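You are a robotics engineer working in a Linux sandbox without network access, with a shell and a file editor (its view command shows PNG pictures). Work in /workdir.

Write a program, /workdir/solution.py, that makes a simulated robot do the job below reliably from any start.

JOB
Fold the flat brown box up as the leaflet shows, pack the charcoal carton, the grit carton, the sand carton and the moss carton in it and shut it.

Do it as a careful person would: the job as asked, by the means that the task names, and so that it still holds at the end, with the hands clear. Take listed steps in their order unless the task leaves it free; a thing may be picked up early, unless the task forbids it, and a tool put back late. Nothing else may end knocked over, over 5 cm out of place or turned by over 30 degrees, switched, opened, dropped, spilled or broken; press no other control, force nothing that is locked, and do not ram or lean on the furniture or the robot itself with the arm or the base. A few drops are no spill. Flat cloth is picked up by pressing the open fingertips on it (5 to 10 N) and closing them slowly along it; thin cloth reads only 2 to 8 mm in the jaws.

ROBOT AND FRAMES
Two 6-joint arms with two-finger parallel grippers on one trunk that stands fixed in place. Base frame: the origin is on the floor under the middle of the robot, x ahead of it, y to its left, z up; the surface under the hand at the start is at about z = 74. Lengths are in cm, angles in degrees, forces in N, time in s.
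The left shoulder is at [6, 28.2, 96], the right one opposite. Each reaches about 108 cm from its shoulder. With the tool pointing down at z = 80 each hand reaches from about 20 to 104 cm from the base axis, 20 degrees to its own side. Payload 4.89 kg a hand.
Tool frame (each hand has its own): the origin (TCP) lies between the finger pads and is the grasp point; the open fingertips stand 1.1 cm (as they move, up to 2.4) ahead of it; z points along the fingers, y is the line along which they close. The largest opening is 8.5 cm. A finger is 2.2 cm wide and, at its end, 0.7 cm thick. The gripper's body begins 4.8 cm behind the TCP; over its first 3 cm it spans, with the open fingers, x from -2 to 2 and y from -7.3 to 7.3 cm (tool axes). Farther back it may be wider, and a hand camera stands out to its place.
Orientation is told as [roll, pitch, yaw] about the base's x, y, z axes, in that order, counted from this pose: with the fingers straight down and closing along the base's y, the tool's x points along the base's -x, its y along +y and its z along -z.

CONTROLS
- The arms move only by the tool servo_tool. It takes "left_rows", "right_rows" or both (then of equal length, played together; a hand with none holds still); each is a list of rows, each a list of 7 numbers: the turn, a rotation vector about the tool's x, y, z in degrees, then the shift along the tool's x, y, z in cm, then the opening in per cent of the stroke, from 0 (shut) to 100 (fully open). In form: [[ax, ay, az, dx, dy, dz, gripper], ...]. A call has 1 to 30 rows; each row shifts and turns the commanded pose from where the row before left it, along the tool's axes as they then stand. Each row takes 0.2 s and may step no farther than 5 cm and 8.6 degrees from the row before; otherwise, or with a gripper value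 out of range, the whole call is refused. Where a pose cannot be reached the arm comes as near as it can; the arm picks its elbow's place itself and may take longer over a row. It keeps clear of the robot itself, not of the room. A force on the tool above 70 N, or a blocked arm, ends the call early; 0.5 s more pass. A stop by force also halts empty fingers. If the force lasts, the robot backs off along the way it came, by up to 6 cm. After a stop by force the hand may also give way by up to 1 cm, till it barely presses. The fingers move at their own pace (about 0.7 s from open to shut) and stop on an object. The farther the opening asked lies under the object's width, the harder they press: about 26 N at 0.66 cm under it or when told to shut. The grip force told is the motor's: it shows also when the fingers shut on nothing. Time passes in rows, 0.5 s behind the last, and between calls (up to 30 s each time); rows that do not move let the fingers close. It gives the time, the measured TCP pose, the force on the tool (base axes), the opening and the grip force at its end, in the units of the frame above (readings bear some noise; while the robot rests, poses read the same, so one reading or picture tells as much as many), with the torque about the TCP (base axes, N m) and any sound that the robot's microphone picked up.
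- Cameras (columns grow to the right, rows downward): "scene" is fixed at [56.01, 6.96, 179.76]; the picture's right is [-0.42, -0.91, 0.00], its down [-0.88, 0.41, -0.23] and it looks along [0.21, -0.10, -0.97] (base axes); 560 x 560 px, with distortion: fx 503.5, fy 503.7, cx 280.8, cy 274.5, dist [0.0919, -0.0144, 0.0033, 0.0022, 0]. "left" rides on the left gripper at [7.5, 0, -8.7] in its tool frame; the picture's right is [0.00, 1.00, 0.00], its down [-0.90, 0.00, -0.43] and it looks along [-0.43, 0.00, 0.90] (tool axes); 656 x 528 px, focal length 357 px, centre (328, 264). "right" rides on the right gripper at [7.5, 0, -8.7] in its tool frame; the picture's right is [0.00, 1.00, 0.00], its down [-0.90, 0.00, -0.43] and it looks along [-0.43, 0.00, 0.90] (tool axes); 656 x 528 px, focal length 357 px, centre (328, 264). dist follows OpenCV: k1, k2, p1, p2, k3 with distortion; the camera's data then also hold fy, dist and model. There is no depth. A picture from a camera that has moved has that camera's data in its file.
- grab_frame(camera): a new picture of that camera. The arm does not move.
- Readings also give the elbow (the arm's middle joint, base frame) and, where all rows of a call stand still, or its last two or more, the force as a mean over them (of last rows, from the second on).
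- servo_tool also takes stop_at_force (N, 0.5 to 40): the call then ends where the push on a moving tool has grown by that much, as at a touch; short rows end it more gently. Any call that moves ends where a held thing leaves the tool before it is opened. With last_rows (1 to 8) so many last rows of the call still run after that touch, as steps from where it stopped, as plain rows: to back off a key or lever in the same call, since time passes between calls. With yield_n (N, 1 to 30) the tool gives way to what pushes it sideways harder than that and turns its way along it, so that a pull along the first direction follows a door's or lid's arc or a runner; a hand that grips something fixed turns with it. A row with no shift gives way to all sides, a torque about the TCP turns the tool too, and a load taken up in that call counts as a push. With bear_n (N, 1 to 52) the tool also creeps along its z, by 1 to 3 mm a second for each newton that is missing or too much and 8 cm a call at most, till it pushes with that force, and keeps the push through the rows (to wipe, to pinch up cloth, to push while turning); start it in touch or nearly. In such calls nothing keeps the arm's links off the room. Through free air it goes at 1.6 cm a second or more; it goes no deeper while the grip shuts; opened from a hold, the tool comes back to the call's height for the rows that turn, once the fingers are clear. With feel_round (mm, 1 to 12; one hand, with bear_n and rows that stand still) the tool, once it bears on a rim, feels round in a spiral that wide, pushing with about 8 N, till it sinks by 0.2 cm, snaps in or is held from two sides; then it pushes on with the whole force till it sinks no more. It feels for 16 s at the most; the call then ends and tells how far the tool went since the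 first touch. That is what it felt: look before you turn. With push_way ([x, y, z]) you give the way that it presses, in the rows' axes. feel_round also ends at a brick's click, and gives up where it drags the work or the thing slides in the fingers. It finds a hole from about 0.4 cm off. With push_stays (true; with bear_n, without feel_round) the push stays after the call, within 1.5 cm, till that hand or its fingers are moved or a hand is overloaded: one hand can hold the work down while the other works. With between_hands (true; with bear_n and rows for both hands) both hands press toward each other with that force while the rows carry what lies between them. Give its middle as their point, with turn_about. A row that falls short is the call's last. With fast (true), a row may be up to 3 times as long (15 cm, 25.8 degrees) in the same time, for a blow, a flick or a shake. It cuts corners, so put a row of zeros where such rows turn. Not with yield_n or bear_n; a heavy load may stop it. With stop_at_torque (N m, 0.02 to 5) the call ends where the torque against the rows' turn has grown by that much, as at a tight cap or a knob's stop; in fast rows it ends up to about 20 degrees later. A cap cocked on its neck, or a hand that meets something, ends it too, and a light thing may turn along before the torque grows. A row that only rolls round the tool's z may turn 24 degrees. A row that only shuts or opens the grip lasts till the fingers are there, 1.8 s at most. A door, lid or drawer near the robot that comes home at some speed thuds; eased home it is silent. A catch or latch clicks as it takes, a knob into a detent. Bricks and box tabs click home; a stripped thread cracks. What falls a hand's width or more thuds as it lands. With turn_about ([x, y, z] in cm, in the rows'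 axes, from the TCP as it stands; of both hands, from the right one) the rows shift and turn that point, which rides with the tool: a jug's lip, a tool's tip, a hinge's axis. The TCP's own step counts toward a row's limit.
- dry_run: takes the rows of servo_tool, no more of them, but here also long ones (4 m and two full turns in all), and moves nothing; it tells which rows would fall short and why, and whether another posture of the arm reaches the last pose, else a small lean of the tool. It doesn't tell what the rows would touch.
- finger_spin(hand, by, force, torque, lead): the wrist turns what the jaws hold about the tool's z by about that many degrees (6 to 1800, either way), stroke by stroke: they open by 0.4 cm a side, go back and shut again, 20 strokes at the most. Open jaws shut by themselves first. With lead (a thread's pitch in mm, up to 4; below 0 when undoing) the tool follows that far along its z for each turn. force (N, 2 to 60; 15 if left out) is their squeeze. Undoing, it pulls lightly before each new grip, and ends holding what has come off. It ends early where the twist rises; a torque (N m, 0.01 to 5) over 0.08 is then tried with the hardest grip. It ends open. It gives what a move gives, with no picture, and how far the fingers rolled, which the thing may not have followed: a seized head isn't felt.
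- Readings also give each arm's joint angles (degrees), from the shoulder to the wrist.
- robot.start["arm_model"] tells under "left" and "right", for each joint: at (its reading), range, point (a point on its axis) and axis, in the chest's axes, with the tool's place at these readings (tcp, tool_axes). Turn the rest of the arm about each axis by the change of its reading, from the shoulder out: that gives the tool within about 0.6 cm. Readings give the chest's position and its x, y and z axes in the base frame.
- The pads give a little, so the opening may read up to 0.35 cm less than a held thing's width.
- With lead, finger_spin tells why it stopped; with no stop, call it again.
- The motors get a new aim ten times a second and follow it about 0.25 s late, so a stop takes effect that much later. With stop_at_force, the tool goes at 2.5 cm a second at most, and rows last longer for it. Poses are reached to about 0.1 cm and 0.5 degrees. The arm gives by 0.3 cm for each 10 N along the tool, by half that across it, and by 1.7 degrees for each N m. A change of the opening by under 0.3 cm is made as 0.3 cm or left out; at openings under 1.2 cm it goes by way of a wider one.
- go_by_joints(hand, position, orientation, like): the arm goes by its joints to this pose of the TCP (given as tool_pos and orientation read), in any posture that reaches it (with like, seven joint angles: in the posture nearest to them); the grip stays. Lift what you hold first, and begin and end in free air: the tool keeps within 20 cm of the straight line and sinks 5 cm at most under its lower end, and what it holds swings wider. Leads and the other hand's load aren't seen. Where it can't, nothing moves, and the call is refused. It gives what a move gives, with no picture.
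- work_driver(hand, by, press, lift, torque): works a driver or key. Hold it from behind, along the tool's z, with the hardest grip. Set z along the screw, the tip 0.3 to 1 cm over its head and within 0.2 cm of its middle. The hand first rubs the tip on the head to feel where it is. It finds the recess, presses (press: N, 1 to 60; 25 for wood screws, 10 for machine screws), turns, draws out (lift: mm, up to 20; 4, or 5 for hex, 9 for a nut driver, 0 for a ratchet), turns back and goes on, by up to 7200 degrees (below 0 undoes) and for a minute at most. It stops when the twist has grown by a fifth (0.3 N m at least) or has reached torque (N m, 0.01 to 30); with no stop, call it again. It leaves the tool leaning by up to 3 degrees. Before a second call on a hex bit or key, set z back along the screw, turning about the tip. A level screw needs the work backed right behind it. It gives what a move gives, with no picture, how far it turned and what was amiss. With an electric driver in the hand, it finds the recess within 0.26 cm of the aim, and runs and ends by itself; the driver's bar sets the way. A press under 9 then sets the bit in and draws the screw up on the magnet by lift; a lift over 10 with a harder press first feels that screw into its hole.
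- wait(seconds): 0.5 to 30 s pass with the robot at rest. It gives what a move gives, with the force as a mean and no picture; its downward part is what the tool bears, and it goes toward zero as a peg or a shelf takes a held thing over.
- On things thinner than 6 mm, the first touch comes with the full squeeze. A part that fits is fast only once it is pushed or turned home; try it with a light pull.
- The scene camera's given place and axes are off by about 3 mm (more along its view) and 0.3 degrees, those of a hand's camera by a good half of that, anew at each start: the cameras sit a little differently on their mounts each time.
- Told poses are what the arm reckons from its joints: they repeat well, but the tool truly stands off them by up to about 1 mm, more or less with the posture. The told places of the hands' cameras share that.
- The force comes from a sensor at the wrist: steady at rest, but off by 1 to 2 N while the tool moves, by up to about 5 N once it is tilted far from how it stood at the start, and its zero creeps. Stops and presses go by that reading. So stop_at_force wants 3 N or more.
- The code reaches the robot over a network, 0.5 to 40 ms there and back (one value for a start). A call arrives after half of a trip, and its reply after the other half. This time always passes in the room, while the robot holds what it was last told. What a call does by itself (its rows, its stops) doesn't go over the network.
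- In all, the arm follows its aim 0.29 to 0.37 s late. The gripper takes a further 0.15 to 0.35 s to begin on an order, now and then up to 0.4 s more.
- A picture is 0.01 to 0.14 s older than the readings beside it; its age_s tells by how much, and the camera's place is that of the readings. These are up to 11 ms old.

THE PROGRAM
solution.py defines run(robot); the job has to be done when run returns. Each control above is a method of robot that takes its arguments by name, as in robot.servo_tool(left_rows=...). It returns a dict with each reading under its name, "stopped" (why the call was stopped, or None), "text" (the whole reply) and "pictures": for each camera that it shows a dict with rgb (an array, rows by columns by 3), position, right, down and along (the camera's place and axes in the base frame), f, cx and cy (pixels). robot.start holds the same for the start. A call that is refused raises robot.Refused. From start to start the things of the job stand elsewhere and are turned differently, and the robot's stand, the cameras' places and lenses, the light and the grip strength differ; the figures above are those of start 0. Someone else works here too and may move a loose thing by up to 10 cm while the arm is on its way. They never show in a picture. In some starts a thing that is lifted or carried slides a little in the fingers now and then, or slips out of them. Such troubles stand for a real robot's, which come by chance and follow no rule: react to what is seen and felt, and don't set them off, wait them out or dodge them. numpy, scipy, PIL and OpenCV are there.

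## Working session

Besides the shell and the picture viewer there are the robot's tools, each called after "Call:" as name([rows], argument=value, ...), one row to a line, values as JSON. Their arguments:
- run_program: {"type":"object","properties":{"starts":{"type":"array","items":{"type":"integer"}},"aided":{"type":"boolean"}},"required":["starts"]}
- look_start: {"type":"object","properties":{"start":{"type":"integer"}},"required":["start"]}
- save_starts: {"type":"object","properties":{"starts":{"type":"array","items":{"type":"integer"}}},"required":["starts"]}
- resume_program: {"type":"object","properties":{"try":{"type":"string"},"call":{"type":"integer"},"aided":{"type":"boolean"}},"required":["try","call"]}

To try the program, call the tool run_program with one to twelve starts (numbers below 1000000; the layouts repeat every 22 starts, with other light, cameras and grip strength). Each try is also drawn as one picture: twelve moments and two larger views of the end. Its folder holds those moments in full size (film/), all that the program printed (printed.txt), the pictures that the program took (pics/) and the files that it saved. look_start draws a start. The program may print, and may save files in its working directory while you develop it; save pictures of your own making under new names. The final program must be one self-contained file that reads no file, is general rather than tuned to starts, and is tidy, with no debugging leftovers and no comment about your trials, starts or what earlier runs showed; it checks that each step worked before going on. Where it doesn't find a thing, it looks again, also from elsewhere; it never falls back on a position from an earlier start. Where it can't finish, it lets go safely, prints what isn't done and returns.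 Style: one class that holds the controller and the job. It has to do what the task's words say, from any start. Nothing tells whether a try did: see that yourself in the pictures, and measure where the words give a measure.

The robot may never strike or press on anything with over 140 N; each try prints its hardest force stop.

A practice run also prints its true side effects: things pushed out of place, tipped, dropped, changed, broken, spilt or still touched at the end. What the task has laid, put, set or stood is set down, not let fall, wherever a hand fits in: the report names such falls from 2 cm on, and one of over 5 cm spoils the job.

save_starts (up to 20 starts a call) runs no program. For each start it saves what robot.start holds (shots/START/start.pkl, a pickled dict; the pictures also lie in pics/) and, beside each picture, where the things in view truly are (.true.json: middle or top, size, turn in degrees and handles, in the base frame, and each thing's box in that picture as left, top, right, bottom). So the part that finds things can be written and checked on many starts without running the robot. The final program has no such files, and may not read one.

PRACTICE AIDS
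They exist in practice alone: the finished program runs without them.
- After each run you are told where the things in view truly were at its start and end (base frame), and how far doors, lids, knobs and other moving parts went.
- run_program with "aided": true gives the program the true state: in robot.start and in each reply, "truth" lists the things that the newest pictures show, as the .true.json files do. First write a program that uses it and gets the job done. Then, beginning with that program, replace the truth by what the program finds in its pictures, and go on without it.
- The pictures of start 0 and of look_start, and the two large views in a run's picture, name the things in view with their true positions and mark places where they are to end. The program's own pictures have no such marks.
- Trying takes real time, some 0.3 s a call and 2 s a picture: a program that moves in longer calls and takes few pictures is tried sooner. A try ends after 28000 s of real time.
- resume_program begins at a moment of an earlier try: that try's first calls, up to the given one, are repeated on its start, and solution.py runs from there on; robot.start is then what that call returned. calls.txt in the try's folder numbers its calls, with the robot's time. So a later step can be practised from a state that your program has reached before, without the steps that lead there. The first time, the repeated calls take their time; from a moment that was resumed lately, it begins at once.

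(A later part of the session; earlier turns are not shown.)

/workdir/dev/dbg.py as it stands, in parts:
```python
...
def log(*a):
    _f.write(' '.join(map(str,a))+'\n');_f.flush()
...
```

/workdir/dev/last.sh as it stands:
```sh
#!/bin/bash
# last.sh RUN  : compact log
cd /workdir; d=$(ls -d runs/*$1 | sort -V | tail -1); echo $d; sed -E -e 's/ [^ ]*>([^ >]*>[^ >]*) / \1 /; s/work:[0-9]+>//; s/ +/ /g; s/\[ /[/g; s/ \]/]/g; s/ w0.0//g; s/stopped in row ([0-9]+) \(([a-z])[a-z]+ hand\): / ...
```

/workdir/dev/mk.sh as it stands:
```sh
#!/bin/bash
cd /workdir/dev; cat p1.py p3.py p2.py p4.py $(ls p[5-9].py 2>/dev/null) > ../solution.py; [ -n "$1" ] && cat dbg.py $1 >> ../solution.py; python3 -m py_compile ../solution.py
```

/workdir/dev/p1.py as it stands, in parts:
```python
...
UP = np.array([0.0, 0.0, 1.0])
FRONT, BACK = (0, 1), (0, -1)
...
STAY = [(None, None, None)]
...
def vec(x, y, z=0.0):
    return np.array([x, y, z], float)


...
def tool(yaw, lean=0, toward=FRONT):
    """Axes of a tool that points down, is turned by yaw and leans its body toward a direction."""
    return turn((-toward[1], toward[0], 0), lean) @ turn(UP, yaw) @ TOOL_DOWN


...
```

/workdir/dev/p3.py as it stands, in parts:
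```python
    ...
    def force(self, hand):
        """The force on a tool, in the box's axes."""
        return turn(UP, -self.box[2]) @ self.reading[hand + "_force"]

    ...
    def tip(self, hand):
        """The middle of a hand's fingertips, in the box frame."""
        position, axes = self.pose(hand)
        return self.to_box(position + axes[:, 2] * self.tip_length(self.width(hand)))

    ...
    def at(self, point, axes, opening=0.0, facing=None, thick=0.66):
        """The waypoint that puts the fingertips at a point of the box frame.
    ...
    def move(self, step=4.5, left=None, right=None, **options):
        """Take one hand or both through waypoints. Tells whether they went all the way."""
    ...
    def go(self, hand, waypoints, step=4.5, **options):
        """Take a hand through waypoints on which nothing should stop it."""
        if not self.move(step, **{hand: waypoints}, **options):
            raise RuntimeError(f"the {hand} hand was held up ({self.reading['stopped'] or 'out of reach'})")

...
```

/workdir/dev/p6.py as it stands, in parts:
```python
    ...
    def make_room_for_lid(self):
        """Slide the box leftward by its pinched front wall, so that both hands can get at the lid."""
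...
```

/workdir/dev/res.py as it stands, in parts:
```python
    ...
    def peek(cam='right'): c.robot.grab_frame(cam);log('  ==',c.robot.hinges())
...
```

```bash
cd /workdir/dev && ./last.sh start8
```

```text
runs/048_start8
1 t=171 l [0.01 9.24 6.58] F[-0.6 0.4 -0.8] pin[-5 -6 35] 
 == true [69.5, -4.5, 74.1] 1 FW=87 IW=23 LBE=89 LFE=91 LS=84 RBE=89 RFE=89 RS=84 WT=3
3 t=173 l [0.01 8.84 6.59] F[0.8 1.7 0.5] pin[-5 -6 35] 
 == true [69.5, -4.5, 74.1] 1 IW=23 LBE=89 LFE=91 LS=84 RBE=89 RS=84 WT=3
5 t=174 l [0.01 8.67 6.55] F[0.4 4.8 0.4] pin[-5 -6 34] 
 == true [69.5, -4.5, 74.1] 1 FW=91 IW=24 LBE=89 LFE=93 LS=84 RBE=89 RFE=94 RS=84 WT=5
7 t=176 l [-0.01 8.39 6.54] F[-0.7 6.2 0.8] pin[-5 -6 34] 
 == true [69.5, -4.5, 74.1] 1 FW=92 IW=27 LBE=89 LFE=107 LS=84 RBE=89 RFE=107 RS=84 WT=8
9 t=177 l [0. 8.11 6.58] F[-0.8 5.9 1.1] pin[-5 -6 34] 
 == true [69.5, -4.5, 74.1] 1 FW=93 IW=31 LBE=89 LFE=116 LS=84 RBE=89 RFE=120 RS=84 WT=10
11 t=178 l [0.02 7.8 6.67] F[0.2 7. 2.5] pin[-5 -6 34] 
 == true [69.5, -4.5, 74.1] 1 FW=93 IW=35 LBE=89 LFE=122 LS=83 RBE=89 RFE=126 RS=84 WT=12
13 t=180 l [-0.01 9.23 6.64] F[-0.5 0.8 0.4] pin[-4 -6 35] 
 == true [69.5, -4.5, 74.1] 1 FW=86 IW=26 LBE=89 LFE=91 LS=83 RBE=89 RFE=89 RS=84 WT=4
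```

```bash
cd /workdir/dev && python3 res.py 044_start8 75 <<'E'
c.creases.update({"front wall":90})
ax=tool(0,18)
c.move(0.8,left=[c.at((0,9.4,z),ax) for z in (4,6.4,6.4)])
peek()
for v,z in ((8.9,6.4),(8.5,6.3),(8.2,6.1),(8,5.8),(7.8,5.5),(7.8,5.2),(7.8,4.9)):
    c.move(0.3,left=[c.at((0,v,z),ax)]*3)
    peek()
    if np.linalg.norm(c.force('left'))>35: break
c.move(0.4,left=[c.at((0,v,z),ax) for v,z in ((8,6),(8,7.5),(8,7.5))])
peek()
E
```

```text
044_start8 [69.49 -4.39  0.8 ] {'near side': 90, 'far side': 90, 'near back ear': 90, 'far back ear': 90, 'near front ear': 90, 'far front ear': 90, 'front wall': 90} floor from the back
```

Call:
resume_program(try="044_start8", call=75, aided=true)

```text
start 8: the program ran to its end; ended at 184 s after 18 calls; force stops 0; side effects: kit box is still touched; kit box inner is still touched; picture: runs/049_start8/film.png
truly, at the start (base frame, cm): flat brown box middle [75.6, -1.2, 74.1], turned -162.0 degrees; charcoal carton middle [71.0, 27.0, 75.0], turned 168.0 degrees; flat brown box inside top [75.7, -1.4, 74.3], turned -162.0 degrees; grit carton middle [85.0, 31.0, 75.0], turned -104.0 degrees; sand carton middle [101.7, 23.0, 75.0], turned -171.0 degrees; moss carton middle [91.0, 17.3, 75.0], turned 6.0 degrees; flat brown box right back ear middle [68.4, -15.5, 74.1], turned to 0.0 degrees (shut 90.0, open 0.0); flat brown box right lid wing middle [72.9, -25.8, 74.1], turned to 0.0 degrees (shut 90.0, open 0.0); flat brown box right side middle [64.9, -4.8, 74.1], turned to -0.0 degrees (shut 90.0, open 0.0); flat brown box back wall middle [79.2, -12.0, 74.1], turned to -0.0 degrees (shut 90.0, open 0.0); flat brown box lid middle [82.5, -22.3, 74.1], turned to 0.0 degrees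 (shut 90.0, open 0.0); finial middle [68.2, 43.4, 75.4], turned -90.0 degrees; corner post middle [81.8, 46.5, 81.9], turned -90.0 degrees; finial middle [68.2, 48.0, 75.4], turned -90.0 degrees; finial middle [72.8, 43.4, 75.4], turned -90.0 degrees; finial middle [72.8, 48.0, 75.4], turned -90.0 degrees
truly, at the end (base frame, cm): flat brown box middle [69.6, -4.5, 74.1], turned -179.0 degrees; charcoal carton middle [71.0, 27.0, 75.0], turned 168.0 degrees; grit carton middle [85.0, 31.0, 75.0], turned -104.0 degrees; sand carton middle [101.7, 23.0, 75.0], turned -171.0 degrees; moss carton middle [91.0, 17.3, 75.0], turned 6.0 degrees; flat brown box inner wall middle [69.5, 2.4, 82.4], turned to 23.7 degrees (shut 90.0, open 0.0); flat brown box wall top middle [69.4, 3.8, 79.8], turned to 3.8 degrees (shut 90.0, open 0.0); flat brown box back wall middle [69.7, -15.9, 74.2], turned to 0.4 degrees (shut 90.0, open 0.0); flat brown box front wall middle [69.4, 4.0, 76.8], turned to 93.5 degrees (shut 90.0, open 0.0); flat brown box left back ear middle [76.3, -13.1, 77.5], turned to 84.1 degrees (shut 90.0, open 0.0); flat brown box right back ear middle [63.1, -13.2, 77.5], turned to 84.5 degrees (shut 90.0, open 0.0); flat brown box right front ear middle [62.8, 3.1, 77.5], turned to 101.6 degrees (shut 90.0, open 0.0); flat brown box left front ear middle [76.1, 3.3, 77.5], turned to 101.7 degrees (shut 90.0, open 0.0); flat brown box left side middle [79.0, -4.4, 76.7], turned to 73.5 degrees (shut 90.0, open 0.0); flat brown box right side middle [60.1, -4.7, 76.7], turned to 73.4 degrees (shut 90.0, open 0.0); flat brown box lid middle [69.9, -26.7, 74.2], turned to -0.4 degrees (shut 90.0, open 0.0)
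truly, parts that move: flat brown box right back ear turns from 90 (shut) to 0 (open) degrees: 0 at the start, 0 to 88.7 on the way, 84.5 at the end; flat brown box right lid wing turns from 90 (shut) to 0 (open) degrees: 0 at the start, 0 to 0 on the way, 0 at the end; flat brown box right side turns from 90 (shut) to 0 (open) degrees: -0 at the start, -0 to 84.6 on the way, 73.4 at the end; flat brown box back wall turns from 90 (shut) to 0 (open) degrees: -0 at the start, -0 to 0.4 on the way, 0.4 at the end; flat brown box lid turns from 90 (shut) to 0 (open) degrees: 0 at the start, -0.4 to 0 on the way, -0.4 at the end; flat brown box wall top turns from 90 (shut) to 0 (open) degrees: 2.5 at the start, 2.5 to 12.1 on the way, 3.8 at the end; flat brown box front wall turns from 90 (shut) to 0 (open) degrees: 91 at the start, 87.9 to 103 on the way, 93.5 at the end; flat brown box inner wall turns from 90 (shut) to 0 (open) degrees: 23.5 at the start, 23.1 to 32.2 on the way, 23.7 at the end
```

```bash
cd /workdir/dev && ./last.sh start8
```

```text
runs/049_start8
1 t=171 l [0.04 9.13 6.5] F[0.3 0.2 -0.7] pin[-5 -6 35] 
 == true [69.5, -4.5, 74.1] 1 FW=88 IW=23 LBE=89 LFE=91 LS=84 RBE=89 RFE=89 RS=84 WT=4
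3 t=173 l [-0. 8.75 6.48] F[-1.3 3.5 0.2] pin[-5 -6 34] 
 == true [69.5, -4.5, 74.1] 1 IW=24 LBE=89 LFE=91 LS=84 RBE=89 RS=84 WT=5
5 t=174 l [0.02 8.46 6.45] F[-1. 6.4 0.] pin[-4 -6 34] 
 == true [69.5, -4.5, 74.1] 1 FW=92 IW=26 LBE=89 LFE=108 LS=84 RBE=89 RFE=109 RS=84 WT=8
7 t=176 l [0.03 8.23 6.38] F[-1.3 7.5 4.6] pin[-4 -6 35] 
 == true [69.5, -4.5, 74.1] 1 FW=93 IW=30 LBE=89 LFE=123 LS=83 RBE=89 RFE=127 RS=84 WT=10
9 t=177 l [0.03 7.94 6.31] F[-2.6 6.6 8.6] pin[-4 -6 34] 
 == true [69.5, -4.5, 74.1] 1 FW=95 IW=32 LBE=88 LFE=128 LS=80 RBE=89 RFE=143 RS=82 WT=12
11 t=179 l [0.04 7.61 6.26] F[-2.7 3.6 12.5] pin[-4 -6 34] 
 == true [69.5, -4.5, 74.1] 1 FW=98 IW=32 LBE=86 LFE=134 LS=75 RBE=88 RFE=147 RS=78 WT=12
13 t=180 l [0.07 7.51 6.17] F[-3.2 2.8 16.8] pin[-3 -6 34] 
 == true [69.6, -4.5, 74.1] 1 FW=100 IW=32 LBE=85 LFE=137 LS=74 RBE=87 RFE=148 RS=77 WT=12
15 t=181 l [0.15 7.75 5.48] F[-0.3 7.7 9.6] pin[-4 -6 34] 
 == true [69.6, -4.5, 74.1] 1 FW=103 IW=24 LBE=85 LFE=151 LS=72 RBE=85 RFE=151 RS=72 WT=7
17 t=184 l [-0.02 7.76 7.56] F[-0.1 1.3 -0.3] pin[-4 -6 35] 
 == true [69.6, -4.5, 74.1] 1 FW=94 IW=24 LBE=84 LFE=102 LS=74 RBE=84 RFE=102 RS=73 WT=4
```

```bash
cd /workdir/dev && python3 res.py 044_start8 83 <<'E'
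def fork(v, z, lean, opening):
    axes = tool(0, lean)
    return c.at(vec(0, v, z) + axes[:, 1] * opening / 2, axes, opening)
c.move(0.5,left=[fork(6, 0.9, 0, 2.9)] * 3 + [fork(5.6, 3, 0, 3.3), fork(6.2, 5.6, 15, 3.0), fork(6.6,6.4,40,2.9)]+STAY)
peek()
for s in ((7.3,6.3,48,2.3),(7.3,5.6,40,2.0),(7.3,5.0,30,1.8),(7.25,4.4,20,1.7),(7.1,3.6,10,1.8),(6.9,2.5,0,2.0),(6.6,0.9,0,2.3)):
    c.move(0.35,left=[fork(*s)]*3)
    peek()
    if np.linalg.norm(c.force('left'))>40: break
for v in (8.0, 8.2):
    c.move(left=[c.at((0, v, 0.8), tool(0))] * 4)
peek()
E
```

```text
044_start8 [69.49 -4.39  0.8 ] {'near side': 90, 'far side': 90, 'near back ear': 90, 'far back ear': 90, 'near front ear': 90, 'far front ear': 90, 'front wall': 90, 'wall top': 90, 'inner wall': 90} floor from the back
```

Call:
resume_program(try="044_start8", call=83, aided=true)

```text
start 8: the program ran to its end; ended at 205 s after 19 calls; force stops 0; side effects: kit box is still touched; kit box front is still touched; kit box inner is still touched; picture: runs/050_start8/film.png
truly, at the start (base frame, cm): flat brown box middle [75.6, -1.2, 74.1], turned -162.0 degrees; charcoal carton middle [71.0, 27.0, 75.0], turned 168.0 degrees; flat brown box inside top [75.7, -1.4, 74.3], turned -162.0 degrees; grit carton middle [85.0, 31.0, 75.0], turned -104.0 degrees; sand carton middle [101.7, 23.0, 75.0], turned -171.0 degrees; moss carton middle [91.0, 17.3, 75.0], turned 6.0 degrees; flat brown box right back ear middle [68.4, -15.5, 74.1], turned to 0.0 degrees (shut 90.0, open 0.0); flat brown box right lid wing middle [72.9, -25.8, 74.1], turned to 0.0 degrees (shut 90.0, open 0.0); flat brown box right side middle [64.9, -4.8, 74.1], turned to -0.0 degrees (shut 90.0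, open 0.0); flat brown box back wall middle [79.2, -12.0, 74.1], turned to -0.0 degrees (shut 90.0, open 0.0); flat brown box lid middle [82.5, -22.3, 74.1], turned to 0.0 degrees (shut 90.0, open 0.0); finial middle [68.2, 43.4, 75.4], turned -90.0 degrees; corner post middle [81.8, 46.5, 81.9], turned -90.0 degrees; finial middle [68.2, 48.0, 75.4], turned -90.0 degrees; finial middle [72.8, 43.4, 75.4], turned -90.0 degrees; finial middle [72.8, 48.0, 75.4], turned -90.0 degrees
truly, at the end (base frame, cm): flat brown box middle [69.6, -4.5, 74.1], turned -179.0 degrees; charcoal carton middle [71.0, 27.0, 75.0], turned 168.0 degrees; flat brown box inside top [69.6, -4.7, 74.3], turned -179.0 degrees; grit carton middle [85.0, 31.0, 75.0], turned -104.0 degrees; sand carton middle [101.7, 23.0, 75.0], turned -171.0 degrees; moss carton middle [91.0, 17.3, 75.0], turned 6.0 degrees; flat brown box inner wall middle [69.4, 3.5, 77.2], turned to 121.0 degrees (shut 90.0, open 0.0); flat brown box front wall middle [69.4, 4.1, 76.8], turned to 90.5 degrees (shut 90.0, open 0.0); flat brown box wall top middle [69.4, 3.8, 79.6], turned to 58.4 degrees (shut 90.0, open 0.0); flat brown box right front ear middle [63.7, 3.7, 76.9], turned to 89.9 degrees (shut 90.0, open 0.0); flat brown box left back ear middle [75.5, -12.8, 76.9], turned to 89.2 degrees (shut 90.0, open 0.0); flat brown box right back ear middle [63.9, -13.0, 76.9], turned to 88.7 degrees (shut 90.0, open 0.0); flat brown box back wall middle [69.7, -15.8, 74.2], turned to 0.4 degrees (shut 90.0, open 0.0); flat brown box left side middle [78.3, -4.4, 76.8], turned to 88.7 degrees (shut 90.0, open 0.0); flat brown box right side middle [60.9, -4.6, 76.8], turned to 88.7 degrees (shut 90.0, open 0.0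); flat brown box lid middle [69.9, -26.6, 74.2], turned to -0.4 degrees (shut 90.0, open 0.0)
truly, parts that move: flat brown box right back ear turns from 90 (shut) to 0 (open) degrees: 0 at the start, 0 to 88.7 on the way, 88.7 at the end; flat brown box right lid wing turns from 90 (shut) to 0 (open) degrees: 0 at the start, 0 to 0 on the way, 0 at the end; flat brown box right side turns from 90 (shut) to 0 (open) degrees: -0 at the start, -0 to 88.7 on the way, 88.7 at the end; flat brown box back wall turns from 90 (shut) to 0 (open) degrees: -0 at the start, -0 to 0.4 on the way, 0.4 at the end; flat brown box lid turns from 90 (shut) to 0 (open) degrees: 0 at the start, -0.4 to 0 on the way, -0.4 at the end; flat brown box inner wall turns from 90 (shut) to 0 (open) degrees: 120.4 at the start, 68.9 to 121.6 on the way, 121 at the end; flat brown box front wall turns from 90 (shut) to 0 (open) degrees: 90.5 at the start, 86.7 to 90.5 on the way, 90.5 at the end; flat brown box wall top turns from 90 (shut) to 0 (open) degrees: 59.1 at the start, 31.6 to 59.1 on the way, 58.4 at the end
```

```bash
cd /workdir/dev && ./last.sh start8 | sed -E 's/ (LBE|RBE|RFE|RS)=[0-9]+//g; s/true \[.*\] 1//'
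```

```text
runs/050_start8
1 t=191 l [-0.02 7.76 5.59] F[-0.8 1.4 0.3] w2.95 pin[-4 -5 34] 
 ==  FW=87 IW=69 LFE=89 LS=88 WT=32
3 t=192 l [-0.02 8.11 5.51] F[-0.3 1.7 0.4] w2.36 pin[-4 -5 34] 
 ==  FW=87 IW=69 LS=88 WT=32
5 t=194 l [-0.05 8.08 5.07] F[0. 0.4 1.7] w2.0 pin[-4 -5 34] 
 ==  FW=88 IW=76 LS=88 WT=35
7 t=195 l [-0.04 8.13 4.73] F[-0.2 1.5 2.8] w1.76 pin[-4 -5 34] 
 ==  FW=87 IW=91 LS=88 WT=43
9 t=197 l [-0.06 8.04 4.33] F[0.5 -0. 4.] w1.76 pin[-4 -5 34] 
 ==  FW=87 IW=99 LFE=89 LS=88 WT=46
11 t=198 l [-0.04 7.93 3.64] F[0.6 -2.3 4.4] w1.76 pin[-3 -4 34] 
 ==  FW=88 IW=108 LS=88 WT=47
13 t=200 l [-0.09 7.87 2.62] F[-0.7 -2.1 2.1] w2.09 pin[-3 -5 34] 
 ==  FW=89 IW=112 LS=88 WT=48
15 t=202 l [-0.06 7.72 1.] F[-0. -1.8 1.5] w2.39 pin[-3 -4 34] 
 ==  FW=89 IW=115 LS=89 WT=49
17 t=204 l [-0.04 8.25 0.91] F[-0.8 7. 3.] w0.92 pin[-3 -5 34] 
18 t=205 l [-0.04 8.25 0.91] F[0.1 2.5 2.1] w0.92 pin[-3 -5 34] 
 ==  IW=121 LS=89 WT=58
```

```bash
cd /workdir/dev && python3 res.py 044_start8 83 <<'E'
def fork(v, z, lean, opening):
    axes = tool(0, lean)
    return c.at(vec(0, v, z) + axes[:, 1] * opening / 2, axes, opening)
for k in range(2):
    c.move(0.5,left=[fork(6, 0.9, 0, 2.9)] * 3 + [fork(5.6, 3, 0, 3.3), fork(6.2, 5.6, 15, 3.0), fork(6.8,6.5,42,2.8),fork(8.1,6.5,52,1.5)]+STAY)
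    peek()
    for s in ((8.1,5.8,52,1.5),(8.05,5.4,52,1.5),(8,5.1,52,1.5),(8,4.8,52,1.5),(8,4.5,52,1.5)):
        c.move(0.35,left=[fork(*s)]*3)
        peek()
        if np.linalg.norm(c.force('left'))>35 or c.clicks>=2: break
    if c.clicks>=2: break
    c.move(0.6,left=[fork(8.1,6.3,52,1.5),fork(6.8,6.2,42,2.8),fork(6.3, 5.4, 22, 3.0)])
    peek()
    for step in ((6.2, 4.4, 12, 2.9), (5.6, 2.6, 0, 3.3), (6, 0.9, 0, 2.8)):
        c.move(0.35, left=[fork(*step)] * 3)
    peek()
    for v in (7.8,8.0, 8.2):
        c.move(left=[c.at((0, v, 0.8), tool(0))] * 4)
    peek()
E
```

```text
044_start8 [69.49 -4.39  0.8 ] {'near side': 90, 'far side': 90, 'near back ear': 90, 'far back ear': 90, 'near front ear': 90, 'far front ear': 90, 'front wall': 90, 'wall top': 90, 'inner wall': 90} floor from the back
```

Call:
resume_program(try="044_start8", call=83, aided=true)

```text
start 8: the program ran to its end; ended at 240 s after 44 calls; force stops 0; side effects: kit box is still touched; kit box front is still touched; kit box inner is still touched; picture: runs/051_start8/film.png
truly, at the start (base frame, cm): flat brown box middle [75.6, -1.2, 74.1], turned -162.0 degrees; charcoal carton middle [71.0, 27.0, 75.0], turned 168.0 degrees; flat brown box inside top [75.7, -1.4, 74.3], turned -162.0 degrees; grit carton middle [85.0, 31.0, 75.0], turned -104.0 degrees; sand carton middle [101.7, 23.0, 75.0], turned -171.0 degrees; moss carton middle [91.0, 17.3, 75.0], turned 6.0 degrees; flat brown box right back ear middle [68.4, -15.5, 74.1], turned to 0.0 degrees (shut 90.0, open 0.0); flat brown box right lid wing middle [72.9, -25.8, 74.1], turned to 0.0 degrees (shut 90.0, open 0.0); flat brown box right side middle [64.9, -4.8, 74.1], turned to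 -0.0 degrees (shut 90.0, open 0.0); flat brown box back wall middle [79.2, -12.0, 74.1], turned to -0.0 degrees (shut 90.0, open 0.0); flat brown box lid middle [82.5, -22.3, 74.1], turned to 0.0 degrees (shut 90.0, open 0.0); finial middle [68.2, 43.4, 75.4], turned -90.0 degrees; corner post middle [81.8, 46.5, 81.9], turned -90.0 degrees; finial middle [68.2, 48.0, 75.4], turned -90.0 degrees; finial middle [72.8, 43.4, 75.4], turned -90.0 degrees; finial middle [72.8, 48.0, 75.4], turned -90.0 degrees
truly, at the end (base frame, cm): flat brown box middle [69.6, -4.5, 74.1], turned -179.0 degrees; charcoal carton middle [71.0, 27.0, 75.0], turned 168.0 degrees; flat brown box inside top [69.6, -4.7, 74.3], turned -179.0 degrees; grit carton middle [85.0, 31.0, 75.0], turned -104.0 degrees; sand carton middle [101.7, 23.0, 75.0], turned -171.0 degrees; moss carton middle [91.0, 17.3, 75.0], turned 6.0 degrees; flat brown box inner wall middle [69.5, 3.5, 77.2], turned to 120.8 degrees (shut 90.0, open 0.0); flat brown box front wall middle [69.5, 4.1, 76.8], turned to 90.5 degrees (shut 90.0, open 0.0); flat brown box wall top middle [69.5, 3.8, 79.6], turned to 58.7 degrees (shut 90.0, open 0.0); flat brown box right front ear middle [63.7, 3.7, 76.8], turned to 89.9 degrees (shut 90.0, open 0.0); flat brown box left front ear middle [75.2, 3.9, 76.8], turned to 89.9 degrees (shut 90.0, open 0.0); flat brown box left back ear middle [75.5, -12.8, 76.8], turned to 89.2 degrees (shut 90.0, open 0.0); flat brown box right back ear middle [64.0, -13.0, 76.8], turned to 88.6 degrees (shut 90.0, open 0.0); flat brown box back wall middle [69.8, -15.8, 74.2], turned to 0.4 degrees (shut 90.0, open 0.0); flat brown box left side middle [78.3, -4.4, 76.8], turned to 89.6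 degrees (shut 90.0, open 0.0); flat brown box right side middle [60.9, -4.6, 76.8], turned to 89.6 degrees (shut 90.0, open 0.0)
truly, parts that move: flat brown box right back ear turns from 90 (shut) to 0 (open) degrees: 0 at the start, 0 to 88.7 on the way, 88.6 at the end; flat brown box right lid wing turns from 90 (shut) to 0 (open) degrees: 0 at the start, 0 to 0 on the way, 0 at the end; flat brown box right side turns from 90 (shut) to 0 (open) degrees: -0 at the start, -0 to 89.6 on the way, 89.6 at the end; flat brown box back wall turns from 90 (shut) to 0 (open) degrees: -0 at the start, -0 to 0.4 on the way, 0.4 at the end; flat brown box lid turns from 90 (shut) to 0 (open) degrees: 0 at the start, -0.4 to 0 on the way, -0.4 at the end; flat brown box inner wall turns from 90 (shut) to 0 (open) degrees: 120.4 at the start, 68.9 to 121.8 on the way, 120.8 at the end; flat brown box front wall turns from 90 (shut) to 0 (open) degrees: 90.5 at the start, 80.2 to 90.5 on the way, 90.5 at the end; flat brown box wall top turns from 90 (shut) to 0 (open) degrees: 59.1 at the start, 23.9 to 59.1 on the way, 58.7 at the end
```

```bash
cd /workdir/dev && ./last.sh start8 | sed -E 's/ (LBE|RBE|RFE|RS)=[0-9]+//g; s/true \[.*\] 1//; s/pin.*\]//'
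```

```text
runs/051_start8
1 t=192 l [-0.02 8.58 5.93] F[-0.8 1.9 -0.3] w1.64  
 ==  FW=85 IW=69 LFE=91 LS=88 WT=32
3 t=194 l [-0.09 8.6 5.3] F[-1. 1.7 0.3] w2.52  
 ==  FW=80 IW=71 LFE=89 LS=88 WT=24
5 t=196 l [-0.08 8.56 5.24] F[-2.3 3. 6.5] w1.67  
 ==  FW=84 IW=82 LFE=89 LS=88 WT=32
7 t=197 l [-0.06 8.49 5.05] F[-4.2 3.2 9.8] w1.67  
 ==  FW=85 IW=91 LFE=89 LS=88 WT=36
9 t=198 l [-0.07 8.5 4.93] F[-3.3 3.3 13.3] w1.73  
 ==  FW=85 IW=93 LFE=89 LS=88 WT=41
11 t=200 l [-0.04 8.43 4.86] F[-7.5 1.6 20.7] w1.8  
 ==  FW=85 IW=92 LFE=89 LS=88 WT=44
13 t=203 l [-0.04 7.69 4.93] F[0.9 1.5 0.5] w3.08  
 ==  FW=84 IW=75 LFE=89 LS=88 WT=34
15 t=205 l [-0.06 7.62 4.22] F[0.5 1.9 1.9] w2.81  
16 t=207 l [-0.03 7.25 2.68] F[1.3 -0.1 1.3] w3.31  
17 t=209 l [-0.05 7.39 0.95] F[-1.8 1.2 1.5] w2.68  
 ==  FW=89 IW=112 LS=89 WT=46
19 t=211 l [-0.02 8.24 0.9] F[-0.6 10.7 2.7] w0.92  
20 t=212 l [-0.02 8.25 0.9] F[-0.3 8.2 2.7] w0.92  
21 t=214 l [-0.02 8.25 0.9] F[0.8 2.2 2.2] w0.92  
 ==  IW=121 WT=59
23 t=219 l [-0.01 8.59 5.97] F[-1.6 1.7 -1.4] w1.48  
 ==  FW=85 IW=71 WT=32
25 t=221 l [-0.03 8.59 5.43] F[-0.6 1.8 2.5] w1.51  
 ==  FW=85 IW=70 WT=32
27 t=222 l [-0.02 8.52 5.22] F[-1.9 2. 6.8] w1.6  
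 ==  FW=85 IW=79 WT=39
29 t=224 l [-0.05 8.48 5.07] F[-2.2 2.6 10.4] w1.64  
 ==  FW=85 IW=85 WT=45
31 t=225 l [-0.01 8.55 4.94] F[-2.8 1.9 13.7] w1.67  
 ==  FW=84 IW=86 LFE=89 WT=50
33 t=227 l [0.01 8.5 4.87] F[-2.2 0. 18.8] w1.76  
 ==  FW=84 IW=86 LFE=89 WT=50
35 t=229 l [-0.09 7.73 4.96] F[-0.5 1.1 -0.7] w3.04  
 ==  FW=83 IW=75 LFE=89 WT=35
37 t=231 l [0.01 7.71 4.25] F[-0.2 1.5 2.] w2.88  
38 t=233 l [-0.01 7.28 2.78] F[0.4 0.7 2.] w3.31  
39 t=235 l [-0.04 7.41 1.01] F[-0.3 -1. 0.8] w2.75  
 ==  FW=89 IW=111 WT=47
41 t=237 l [-0.09 8.25 0.83] F[-2.3 8.9 -0.1] w0.92  
42 t=238 l [-0.09 8.25 0.83] F[-1.4 2.9 0.5] w0.92  
43 t=240 l [-0.09 8.26 0.82] F[0. 1.5 -0.5] w0.92  
 ==  IW=121 WT=59
```

```bash
cd /workdir/dev && python3 res.py 044_start8 83 <<'E'
c.creases.update({"wall top": 90, "inner wall": 90,"front wall":90})
c.move(left=[(None,None,1.5)]+STAY)
c.move(1,left=[c.at((-4,8.25,1),tool(0),1.5)]+STAY)
c.move(left=[(None,None,0)]+STAY)
c.make_room_for_lid()
ax=tool(90,25,BACK)
top=lambda v,z:c.at((6.5,v,z),ax)
c.move(left=[(None,None,1.25)]+STAY)
c.go('right',[c.at((6.5,-4,12),ax),top(8,7.8),top(8,6.8)])
peek()
for v,z in ((8,5.9),(7.9,5.4),(7.8,5),(7.7,4.7),(7.6,4.4),(7.55,4.1),(7.5,3.8),(7.45,3.5)):
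    c.move(right=[top(v,z)]*3)
    peek()
    if c.clicks>=2 or c.force('right')[2]>50: break
peek('scene')
E
```

```text
044_start8 [69.49 -4.39  0.8 ] {'near side': 90, 'far side': 90, 'near back ear': 90, 'far back ear': 90, 'near front ear': 90, 'far front ear': 90, 'front wall': 90, 'wall top': 90, 'inner wall': 90} floor from the back
```

Call:
resume_program(try="044_start8", call=83, aided=true)

```text
start 8: the program ran to its end; ended at 214 s after 29 calls; force stops 0; side effects: kit box front is still touched; kit box roll is still touched; kit box inner is still touched; picture: runs/052_start8/film.png
truly, at the start (base frame, cm): flat brown box middle [75.6, -1.2, 74.1], turned -162.0 degrees; charcoal carton middle [71.0, 27.0, 75.0], turned 168.0 degrees; flat brown box inside top [75.7, -1.4, 74.3], turned -162.0 degrees; grit carton middle [85.0, 31.0, 75.0], turned -104.0 degrees; sand carton middle [101.7, 23.0, 75.0], turned -171.0 degrees; moss carton middle [91.0, 17.3, 75.0], turned 6.0 degrees; flat brown box right back ear middle [68.4, -15.5, 74.1], turned to 0.0 degrees (shut 90.0, open 0.0); flat brown box right lid wing middle [72.9, -25.8, 74.1], turned to 0.0 degrees (shut 90.0, open 0.0); flat brown box right side middle [64.9, -4.8, 74.1], turned to -0.0 degrees (shut 90.0, open 0.0); flat brown box back wall middle [79.2, -12.0, 74.1], turned to -0.0 degrees (shut 90.0, open 0.0); flat brown box lid middle [82.5, -22.3, 74.1], turned to 0.0 degrees (shut 90.0, open 0.0); finial middle [68.2, 43.4, 75.4], turned -90.0 degrees; corner post middle [81.8, 46.5, 81.9], turned -90.0 degrees; finial middle [68.2, 48.0, 75.4], turned -90.0 degrees; finial middle [72.8, 43.4, 75.4], turned -90.0 degrees; finial middle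 [72.8, 48.0, 75.4], turned -90.0 degrees
truly, at the end (base frame, cm): flat brown box middle [69.8, 5.7, 74.2], turned -180.0 degrees; charcoal carton middle [71.0, 27.0, 75.0], turned 168.0 degrees; flat brown box inside top [69.8, 5.5, 74.3], turned -180.0 degrees; grit carton middle [85.0, 31.0, 75.0], turned -104.0 degrees; sand carton middle [101.7, 23.0, 75.0], turned -171.0 degrees; moss carton middle [91.0, 17.3, 75.0], turned 6.0 degrees; flat brown box right front ear middle [64.0, 14.0, 76.9], turned to 89.6 degrees (shut 90.0, open 0.0); flat brown box inner wall middle [69.8, 13.6, 77.1], turned to 106.5 degrees (shut 90.0, open 0.0); flat brown box front wall middle [69.8, 14.4, 76.8], turned to 89.7 degrees (shut 90.0, open 0.0); flat brown box wall top middle [69.8, 14.1, 79.6], turned to 69.9 degrees (shut 90.0, open 0.0); flat brown box left front ear middle [75.6, 14.0, 76.9], turned to 89.6 degrees (shut 90.0, open 0.0); flat brown box left side middle [78.5, 5.7, 76.9], turned to 88.3 degrees (shut 90.0, open 0.0); flat brown box right side middle [61.1, 5.7, 76.9], turned to 88.3 degrees (shut 90.0, open 0.0); flat brown box right back ear middle [64.0, -2.7, 77.0], turned to 88.6 degrees (shut 90.0, open 0.0); flat brown box back wall middle [69.8, -5.6, 74.2], turned to -0.6 degrees (shut 90.0, open 0.0); finial middle [68.2, 43.4, 75.4], turned -90.0 degrees
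truly, parts that move: flat brown box right back ear turns from 90 (shut) to 0 (open) degrees: 0 at the start, 0 to 88.7 on the way, 88.6 at the end; flat brown box right lid wing turns from 90 (shut) to 0 (open) degrees: 0 at the start, 0 to 0 on the way, 0 at the end; flat brown box right side turns from 90 (shut) to 0 (open) degrees: -0 at the start, -0 to 88.3 on the way, 88.3 at the end; flat brown box back wall turns from 90 (shut) to 0 (open) degrees: -0 at the start, -0.8 to 0.4 on the way, -0.6 at the end; flat brown box lid turns from 90 (shut) to 0 (open) degrees: 0 at the start, -0.4 to 0 on the way, 0 at the end; flat brown box inner wall turns from 90 (shut) to 0 (open) degrees: 120.4 at the start, 106.5 to 121.5 on the way, 106.5 at the end; flat brown box front wall turns from 90 (shut) to 0 (open) degrees: 90.5 at the start, 89.7 to 90.5 on the way, 89.7 at the end; flat brown box wall top turns from 90 (shut) to 0 (open) degrees: 59.1 at the start, 52.2 to 69.9 on the way, 69.9 at the end
```

```bash
cd /workdir/dev && ./last.sh start8 | sed -E 's/ (LBE|RBE|RFE|RS)=[0-9]+//g; s/pin.*\]//'
```

```text
runs/052_start8
1 t=187 l [0.02 8.2 0.96] F[0.1 -2.3 0.2] w1.51  
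2 t=189 l [-4.1 8.14 1.04] F[2.1 -3.3 0.6] w1.51  
3 t=191 l [-4.05 8.26 1.] F[-1.1 1.8 1.] w0.92  
4 t=192 make_room_for_lid:925 l [-4.05 8.25 1.] F[2.5 -0.8 0.4] w0.92  
5 t=194 make_room_for_lid:926>release:244 r [0.15 -3.34 7.17] F[-1.1 -2.3 0.9] 
6 t=196 make_room_for_lid:927 r [0.08 -16.06 24.] F[0. 0.3 -0.6] 
7 t=199 make_room_for_lid:929 l [-4.06 8.26 1.08] F[0. 0. -0.3] w0.92 
 BOX True [69.77 5.52 -0.09] true [69.7, 5.6, 74.3] 0 IW=120 LS=88 WT=59
10 t=201 l [-4.14 8.44 1.09] F[0.2 -0.3 0.3] w1.28 
11 t=204 r [6.46 7.96 6.86] F[-0.7 -2. 0.4] 
 == true [69.7, 5.7, 74.2] 0 IW=120 LS=88 WT=54
13 t=205 r [6.45 7.97 5.99] F[-1.2 -2.4 0.5] 
 == true [69.7, 5.7, 74.2] 0 IW=120 LS=88 WT=55
15 t=206 r [6.49 7.92 5.75] F[-2.3 -1.7 5.2] 
 == true [69.7, 5.7, 74.2] 0 IW=120 LS=88 WT=55
17 t=208 r [6.52 7.84 5.7] F[-2.5 -2.4 10.3] 
 == true [69.7, 5.7, 74.2] 0 IW=119 LS=88 WT=56
19 t=209 r [6.55 7.79 5.63] F[-3.4 -2.4 14.] 
 == true [69.8, 5.7, 74.2] 0 IW=115 LS=88 WT=61
21 t=210 r [6.59 7.71 5.51] F[-3.9 -3.1 17.1] 
 == true [69.8, 5.7, 74.2] 0 IW=107 LS=88 WT=70
23 t=212 r [6.63 7.61 5.48] F[-2.2 -2.1 21.4] 
 == true [69.8, 5.7, 74.2] 0 IW=107 LS=88 WT=70
25 t=213 r [6.64 7.65 5.46] F[-4.9 -3. 25.8] 
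 == true [69.8, 5.7, 74.2] 0 IW=107 LS=88 WT=70
27 t=214 r [6.64 7.58 5.4] F[-4. -3.2 30.5] 
 == true [69.8, 5.7, 74.2] 0 IW=106 LS=88 WT=70
 == true [69.8, 5.7, 74.2] 0 IW=106 LS=88 WT=70
```

```bash
cd /workdir/dev && python3 res.py 044_start8 83 <<'E'
c.creases.update({"wall top": 90, "inner wall": 90,"front wall":90})
c.move(left=[(None,None,1.5)]+STAY)
c.move(1,left=[c.at((-4,8.25,1),tool(0),1.5)]+STAY)
c.move(left=[(None,None,0)]+STAY)
c.make_room_for_lid()
ax=tool(90,25,BACK)
top=lambda v,z:c.at((6.5,v,z),ax)
c.move(left=[(None,None,1.25)]+STAY)
c.go('right',[c.at((6.5,-4,12),ax),top(8,7.8),top(8,6.0)])
c.move(right=STAY*5,bear_n=28,push_stays=True,push_way=list(map(float, c.aim['right'][1].T @ -UP)))
peek()
for w in (0,1.25,0,1.25):
    c.move(left=[(None,None,w)]+STAY*2)
    log(c.force('right'),c.tip('right'))
    peek()
E
```

```text
044_start8 [69.49 -4.39  0.8 ] {'near side': 90, 'far side': 90, 'near back ear': 90, 'far back ear': 90, 'near front ear': 90, 'far front ear': 90, 'front wall': 90, 'wall top': 90, 'inner wall': 90} floor from the back
```

Call:
resume_program(try="044_start8", call=83, aided=true)

```text
start 8: the program ran to its end; ended at 212 s after 21 calls; force stops 0; side effects: kit box front is still touched; kit box roll is still touched; picture: runs/053_start8/film.png
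truly, at the start (base frame, cm): flat brown box middle [75.6, -1.2, 74.1], turned -162.0 degrees; charcoal carton middle [71.0, 27.0, 75.0], turned 168.0 degrees; flat brown box inside top [75.7, -1.4, 74.3], turned -162.0 degrees; grit carton middle [85.0, 31.0, 75.0], turned -104.0 degrees; sand carton middle [101.7, 23.0, 75.0], turned -171.0 degrees; moss carton middle [91.0, 17.3, 75.0], turned 6.0 degrees; flat brown box right back ear middle [68.4, -15.5, 74.1], turned to 0.0 degrees (shut 90.0, open 0.0); flat brown box right lid wing middle [72.9, -25.8, 74.1], turned to 0.0 degrees (shut 90.0, open 0.0); flat brown box right side middle [64.9, -4.8, 74.1], turned to -0.0 degrees (shut 90.0, open 0.0); flat brown box back wall middle [79.2, -12.0, 74.1], turned to -0.0 degrees (shut 90.0, open 0.0); flat brown box lid middle [82.5, -22.3, 74.1], turned to 0.0 degrees (shut 90.0, open 0.0); finial middle [68.2, 43.4, 75.4], turned -90.0 degrees; corner post middle [81.8, 46.5, 81.9], turned -90.0 degrees; finial middle [68.2, 48.0, 75.4], turned -90.0 degrees; finial middle [72.8, 43.4, 75.4], turned -90.0 degrees; finial middle [72.8, 48.0, 75.4], turned -90.0 degrees
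truly, at the end (base frame, cm): flat brown box middle [70.0, 5.7, 74.4], turned -179.0 degrees; charcoal carton middle [71.0, 27.0, 75.0], turned 168.0 degrees; flat brown box inside top [70.0, 5.5, 74.5], turned -179.0 degrees; grit carton middle [85.0, 31.0, 75.0], turned -104.0 degrees; sand carton middle [101.7, 23.0, 75.0], turned -171.0 degrees; moss carton middle [91.0, 17.3, 75.0], turned 6.0 degrees; flat brown box right front ear middle [64.1, 14.0, 76.8], turned to 89.6 degrees (shut 90.0, open 0.0); flat brown box inner wall middle [69.9, 13.7, 76.8], turned to 91.1 degrees (shut 90.0, open 0.0); flat brown box front wall middle [69.9, 14.4, 76.8], turned to 89.6 degrees (shut 90.0, open 0.0); flat brown box wall top middle [69.9, 14.1, 79.5], turned to 89.4 degrees (shut 90.0, open 0.0); flat brown box left front ear middle [75.6, 14.2, 76.8], turned to 89.6 degrees (shut 90.0, open 0.0); flat brown box left side middle [78.7, 5.9, 77.0], turned to 89.1 degrees (shut 90.0, open 0.0); flat brown box right side middle [61.3, 5.6, 77.0], turned to 89.1 degrees (shut 90.0, open 0.0); flat brown box right back ear middle [64.4, -2.8, 77.3], turned to 88.5 degrees (shut 90.0, open 0.0); flat brown box back wall middle [70.2, -5.7, 74.6], turned to -1.8 degrees (shut 90.0, open 0.0); finial middle [68.2, 43.4, 75.4], turned -90.0 degrees
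truly, parts that move: flat brown box right back ear turns from 90 (shut) to 0 (open) degrees: 0 at the start, 0 to 88.7 on the way, 88.5 at the end; flat brown box right lid wing turns from 90 (shut) to 0 (open) degrees: 0 at the start, 0 to 0 on the way, 0 at the end; flat brown box right side turns from 90 (shut) to 0 (open) degrees: -0 at the start, -0 to 89.1 on the way, 89.1 at the end; flat brown box back wall turns from 90 (shut) to 0 (open) degrees: -0 at the start, -1.9 to 0.4 on the way, -1.8 at the end; flat brown box lid turns from 90 (shut) to 0 (open) degrees: 0 at the start, -0.4 to 0 on the way, 0 at the end; flat brown box inner wall turns from 90 (shut) to 0 (open) degrees: 120.4 at the start, 91.1 to 121.5 on the way, 91.1 at the end; flat brown box front wall turns from 90 (shut) to 0 (open) degrees: 90.5 at the start, 89.5 to 90.5 on the way, 89.6 at the end; flat brown box wall top turns from 90 (shut) to 0 (open) degrees: 59.1 at the start, 52.2 to 89.4 on the way, 89.4 at the end
```

```bash
cd /workdir/dev && ./last.sh start8 | sed -E 's/ (LBE|RBE|RFE|RS)=[0-9]+//g; s/pin.*\]//' | tail -16
```

```text
10 t=201 l [-4.14 8.44 1.09] F[0.2 -0.3 0.3] w1.28 
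11 t=204 r [6.45 7.97 6.07] F[-0.8 -2. 0.3] 
12 t=206 r [6.51 8.02 5.59] F[-8.5 -5.3 25.3] 
 == true [69.8, 5.7, 74.3] 0 tilt 1 BW=-2 IW=107 LS=88 WT=70
14 t=207 l [-4.15 8.45 1.13] F[2.8 1.3 0.5] w0.95 
[-8.49 -7.91 27.7] [6.57 7.95 5.56]
 == true [69.9, 5.6, 74.3] 1 tilt 1 IW=108 LS=88 WT=73
16 t=209 l [-4.2 8.42 1.21] F[0.3 -0.4 -0.4] w1.24 heard: click, click
[-5.29 -4.31 26.6] [6.61 8.02 5.42]
 == true [69.9, 5.7, 74.4] 1 tilt 1 BW=-2 IW=94 LS=89 WT=85
18 t=211 l [-4.18 8.41 1.19] F[2.5 1.3 1.1] w0.95 
[-3.49 -8.21 26.9] [6.6 7.91 5.41]
 == true [70.0, 5.6, 74.2] 1 IW=94 LS=89 WT=87
20 t=212 l [-4.23 8.41 1.12] F[0.9 -0.1 0.2] w1.21 
[-3.59 -5.21 26.7] [6.63 8. 5.37]
 == true [70.0, 5.7, 74.4] 1 tilt 1 BW=-2 IW=91 LS=89 WT=89
```

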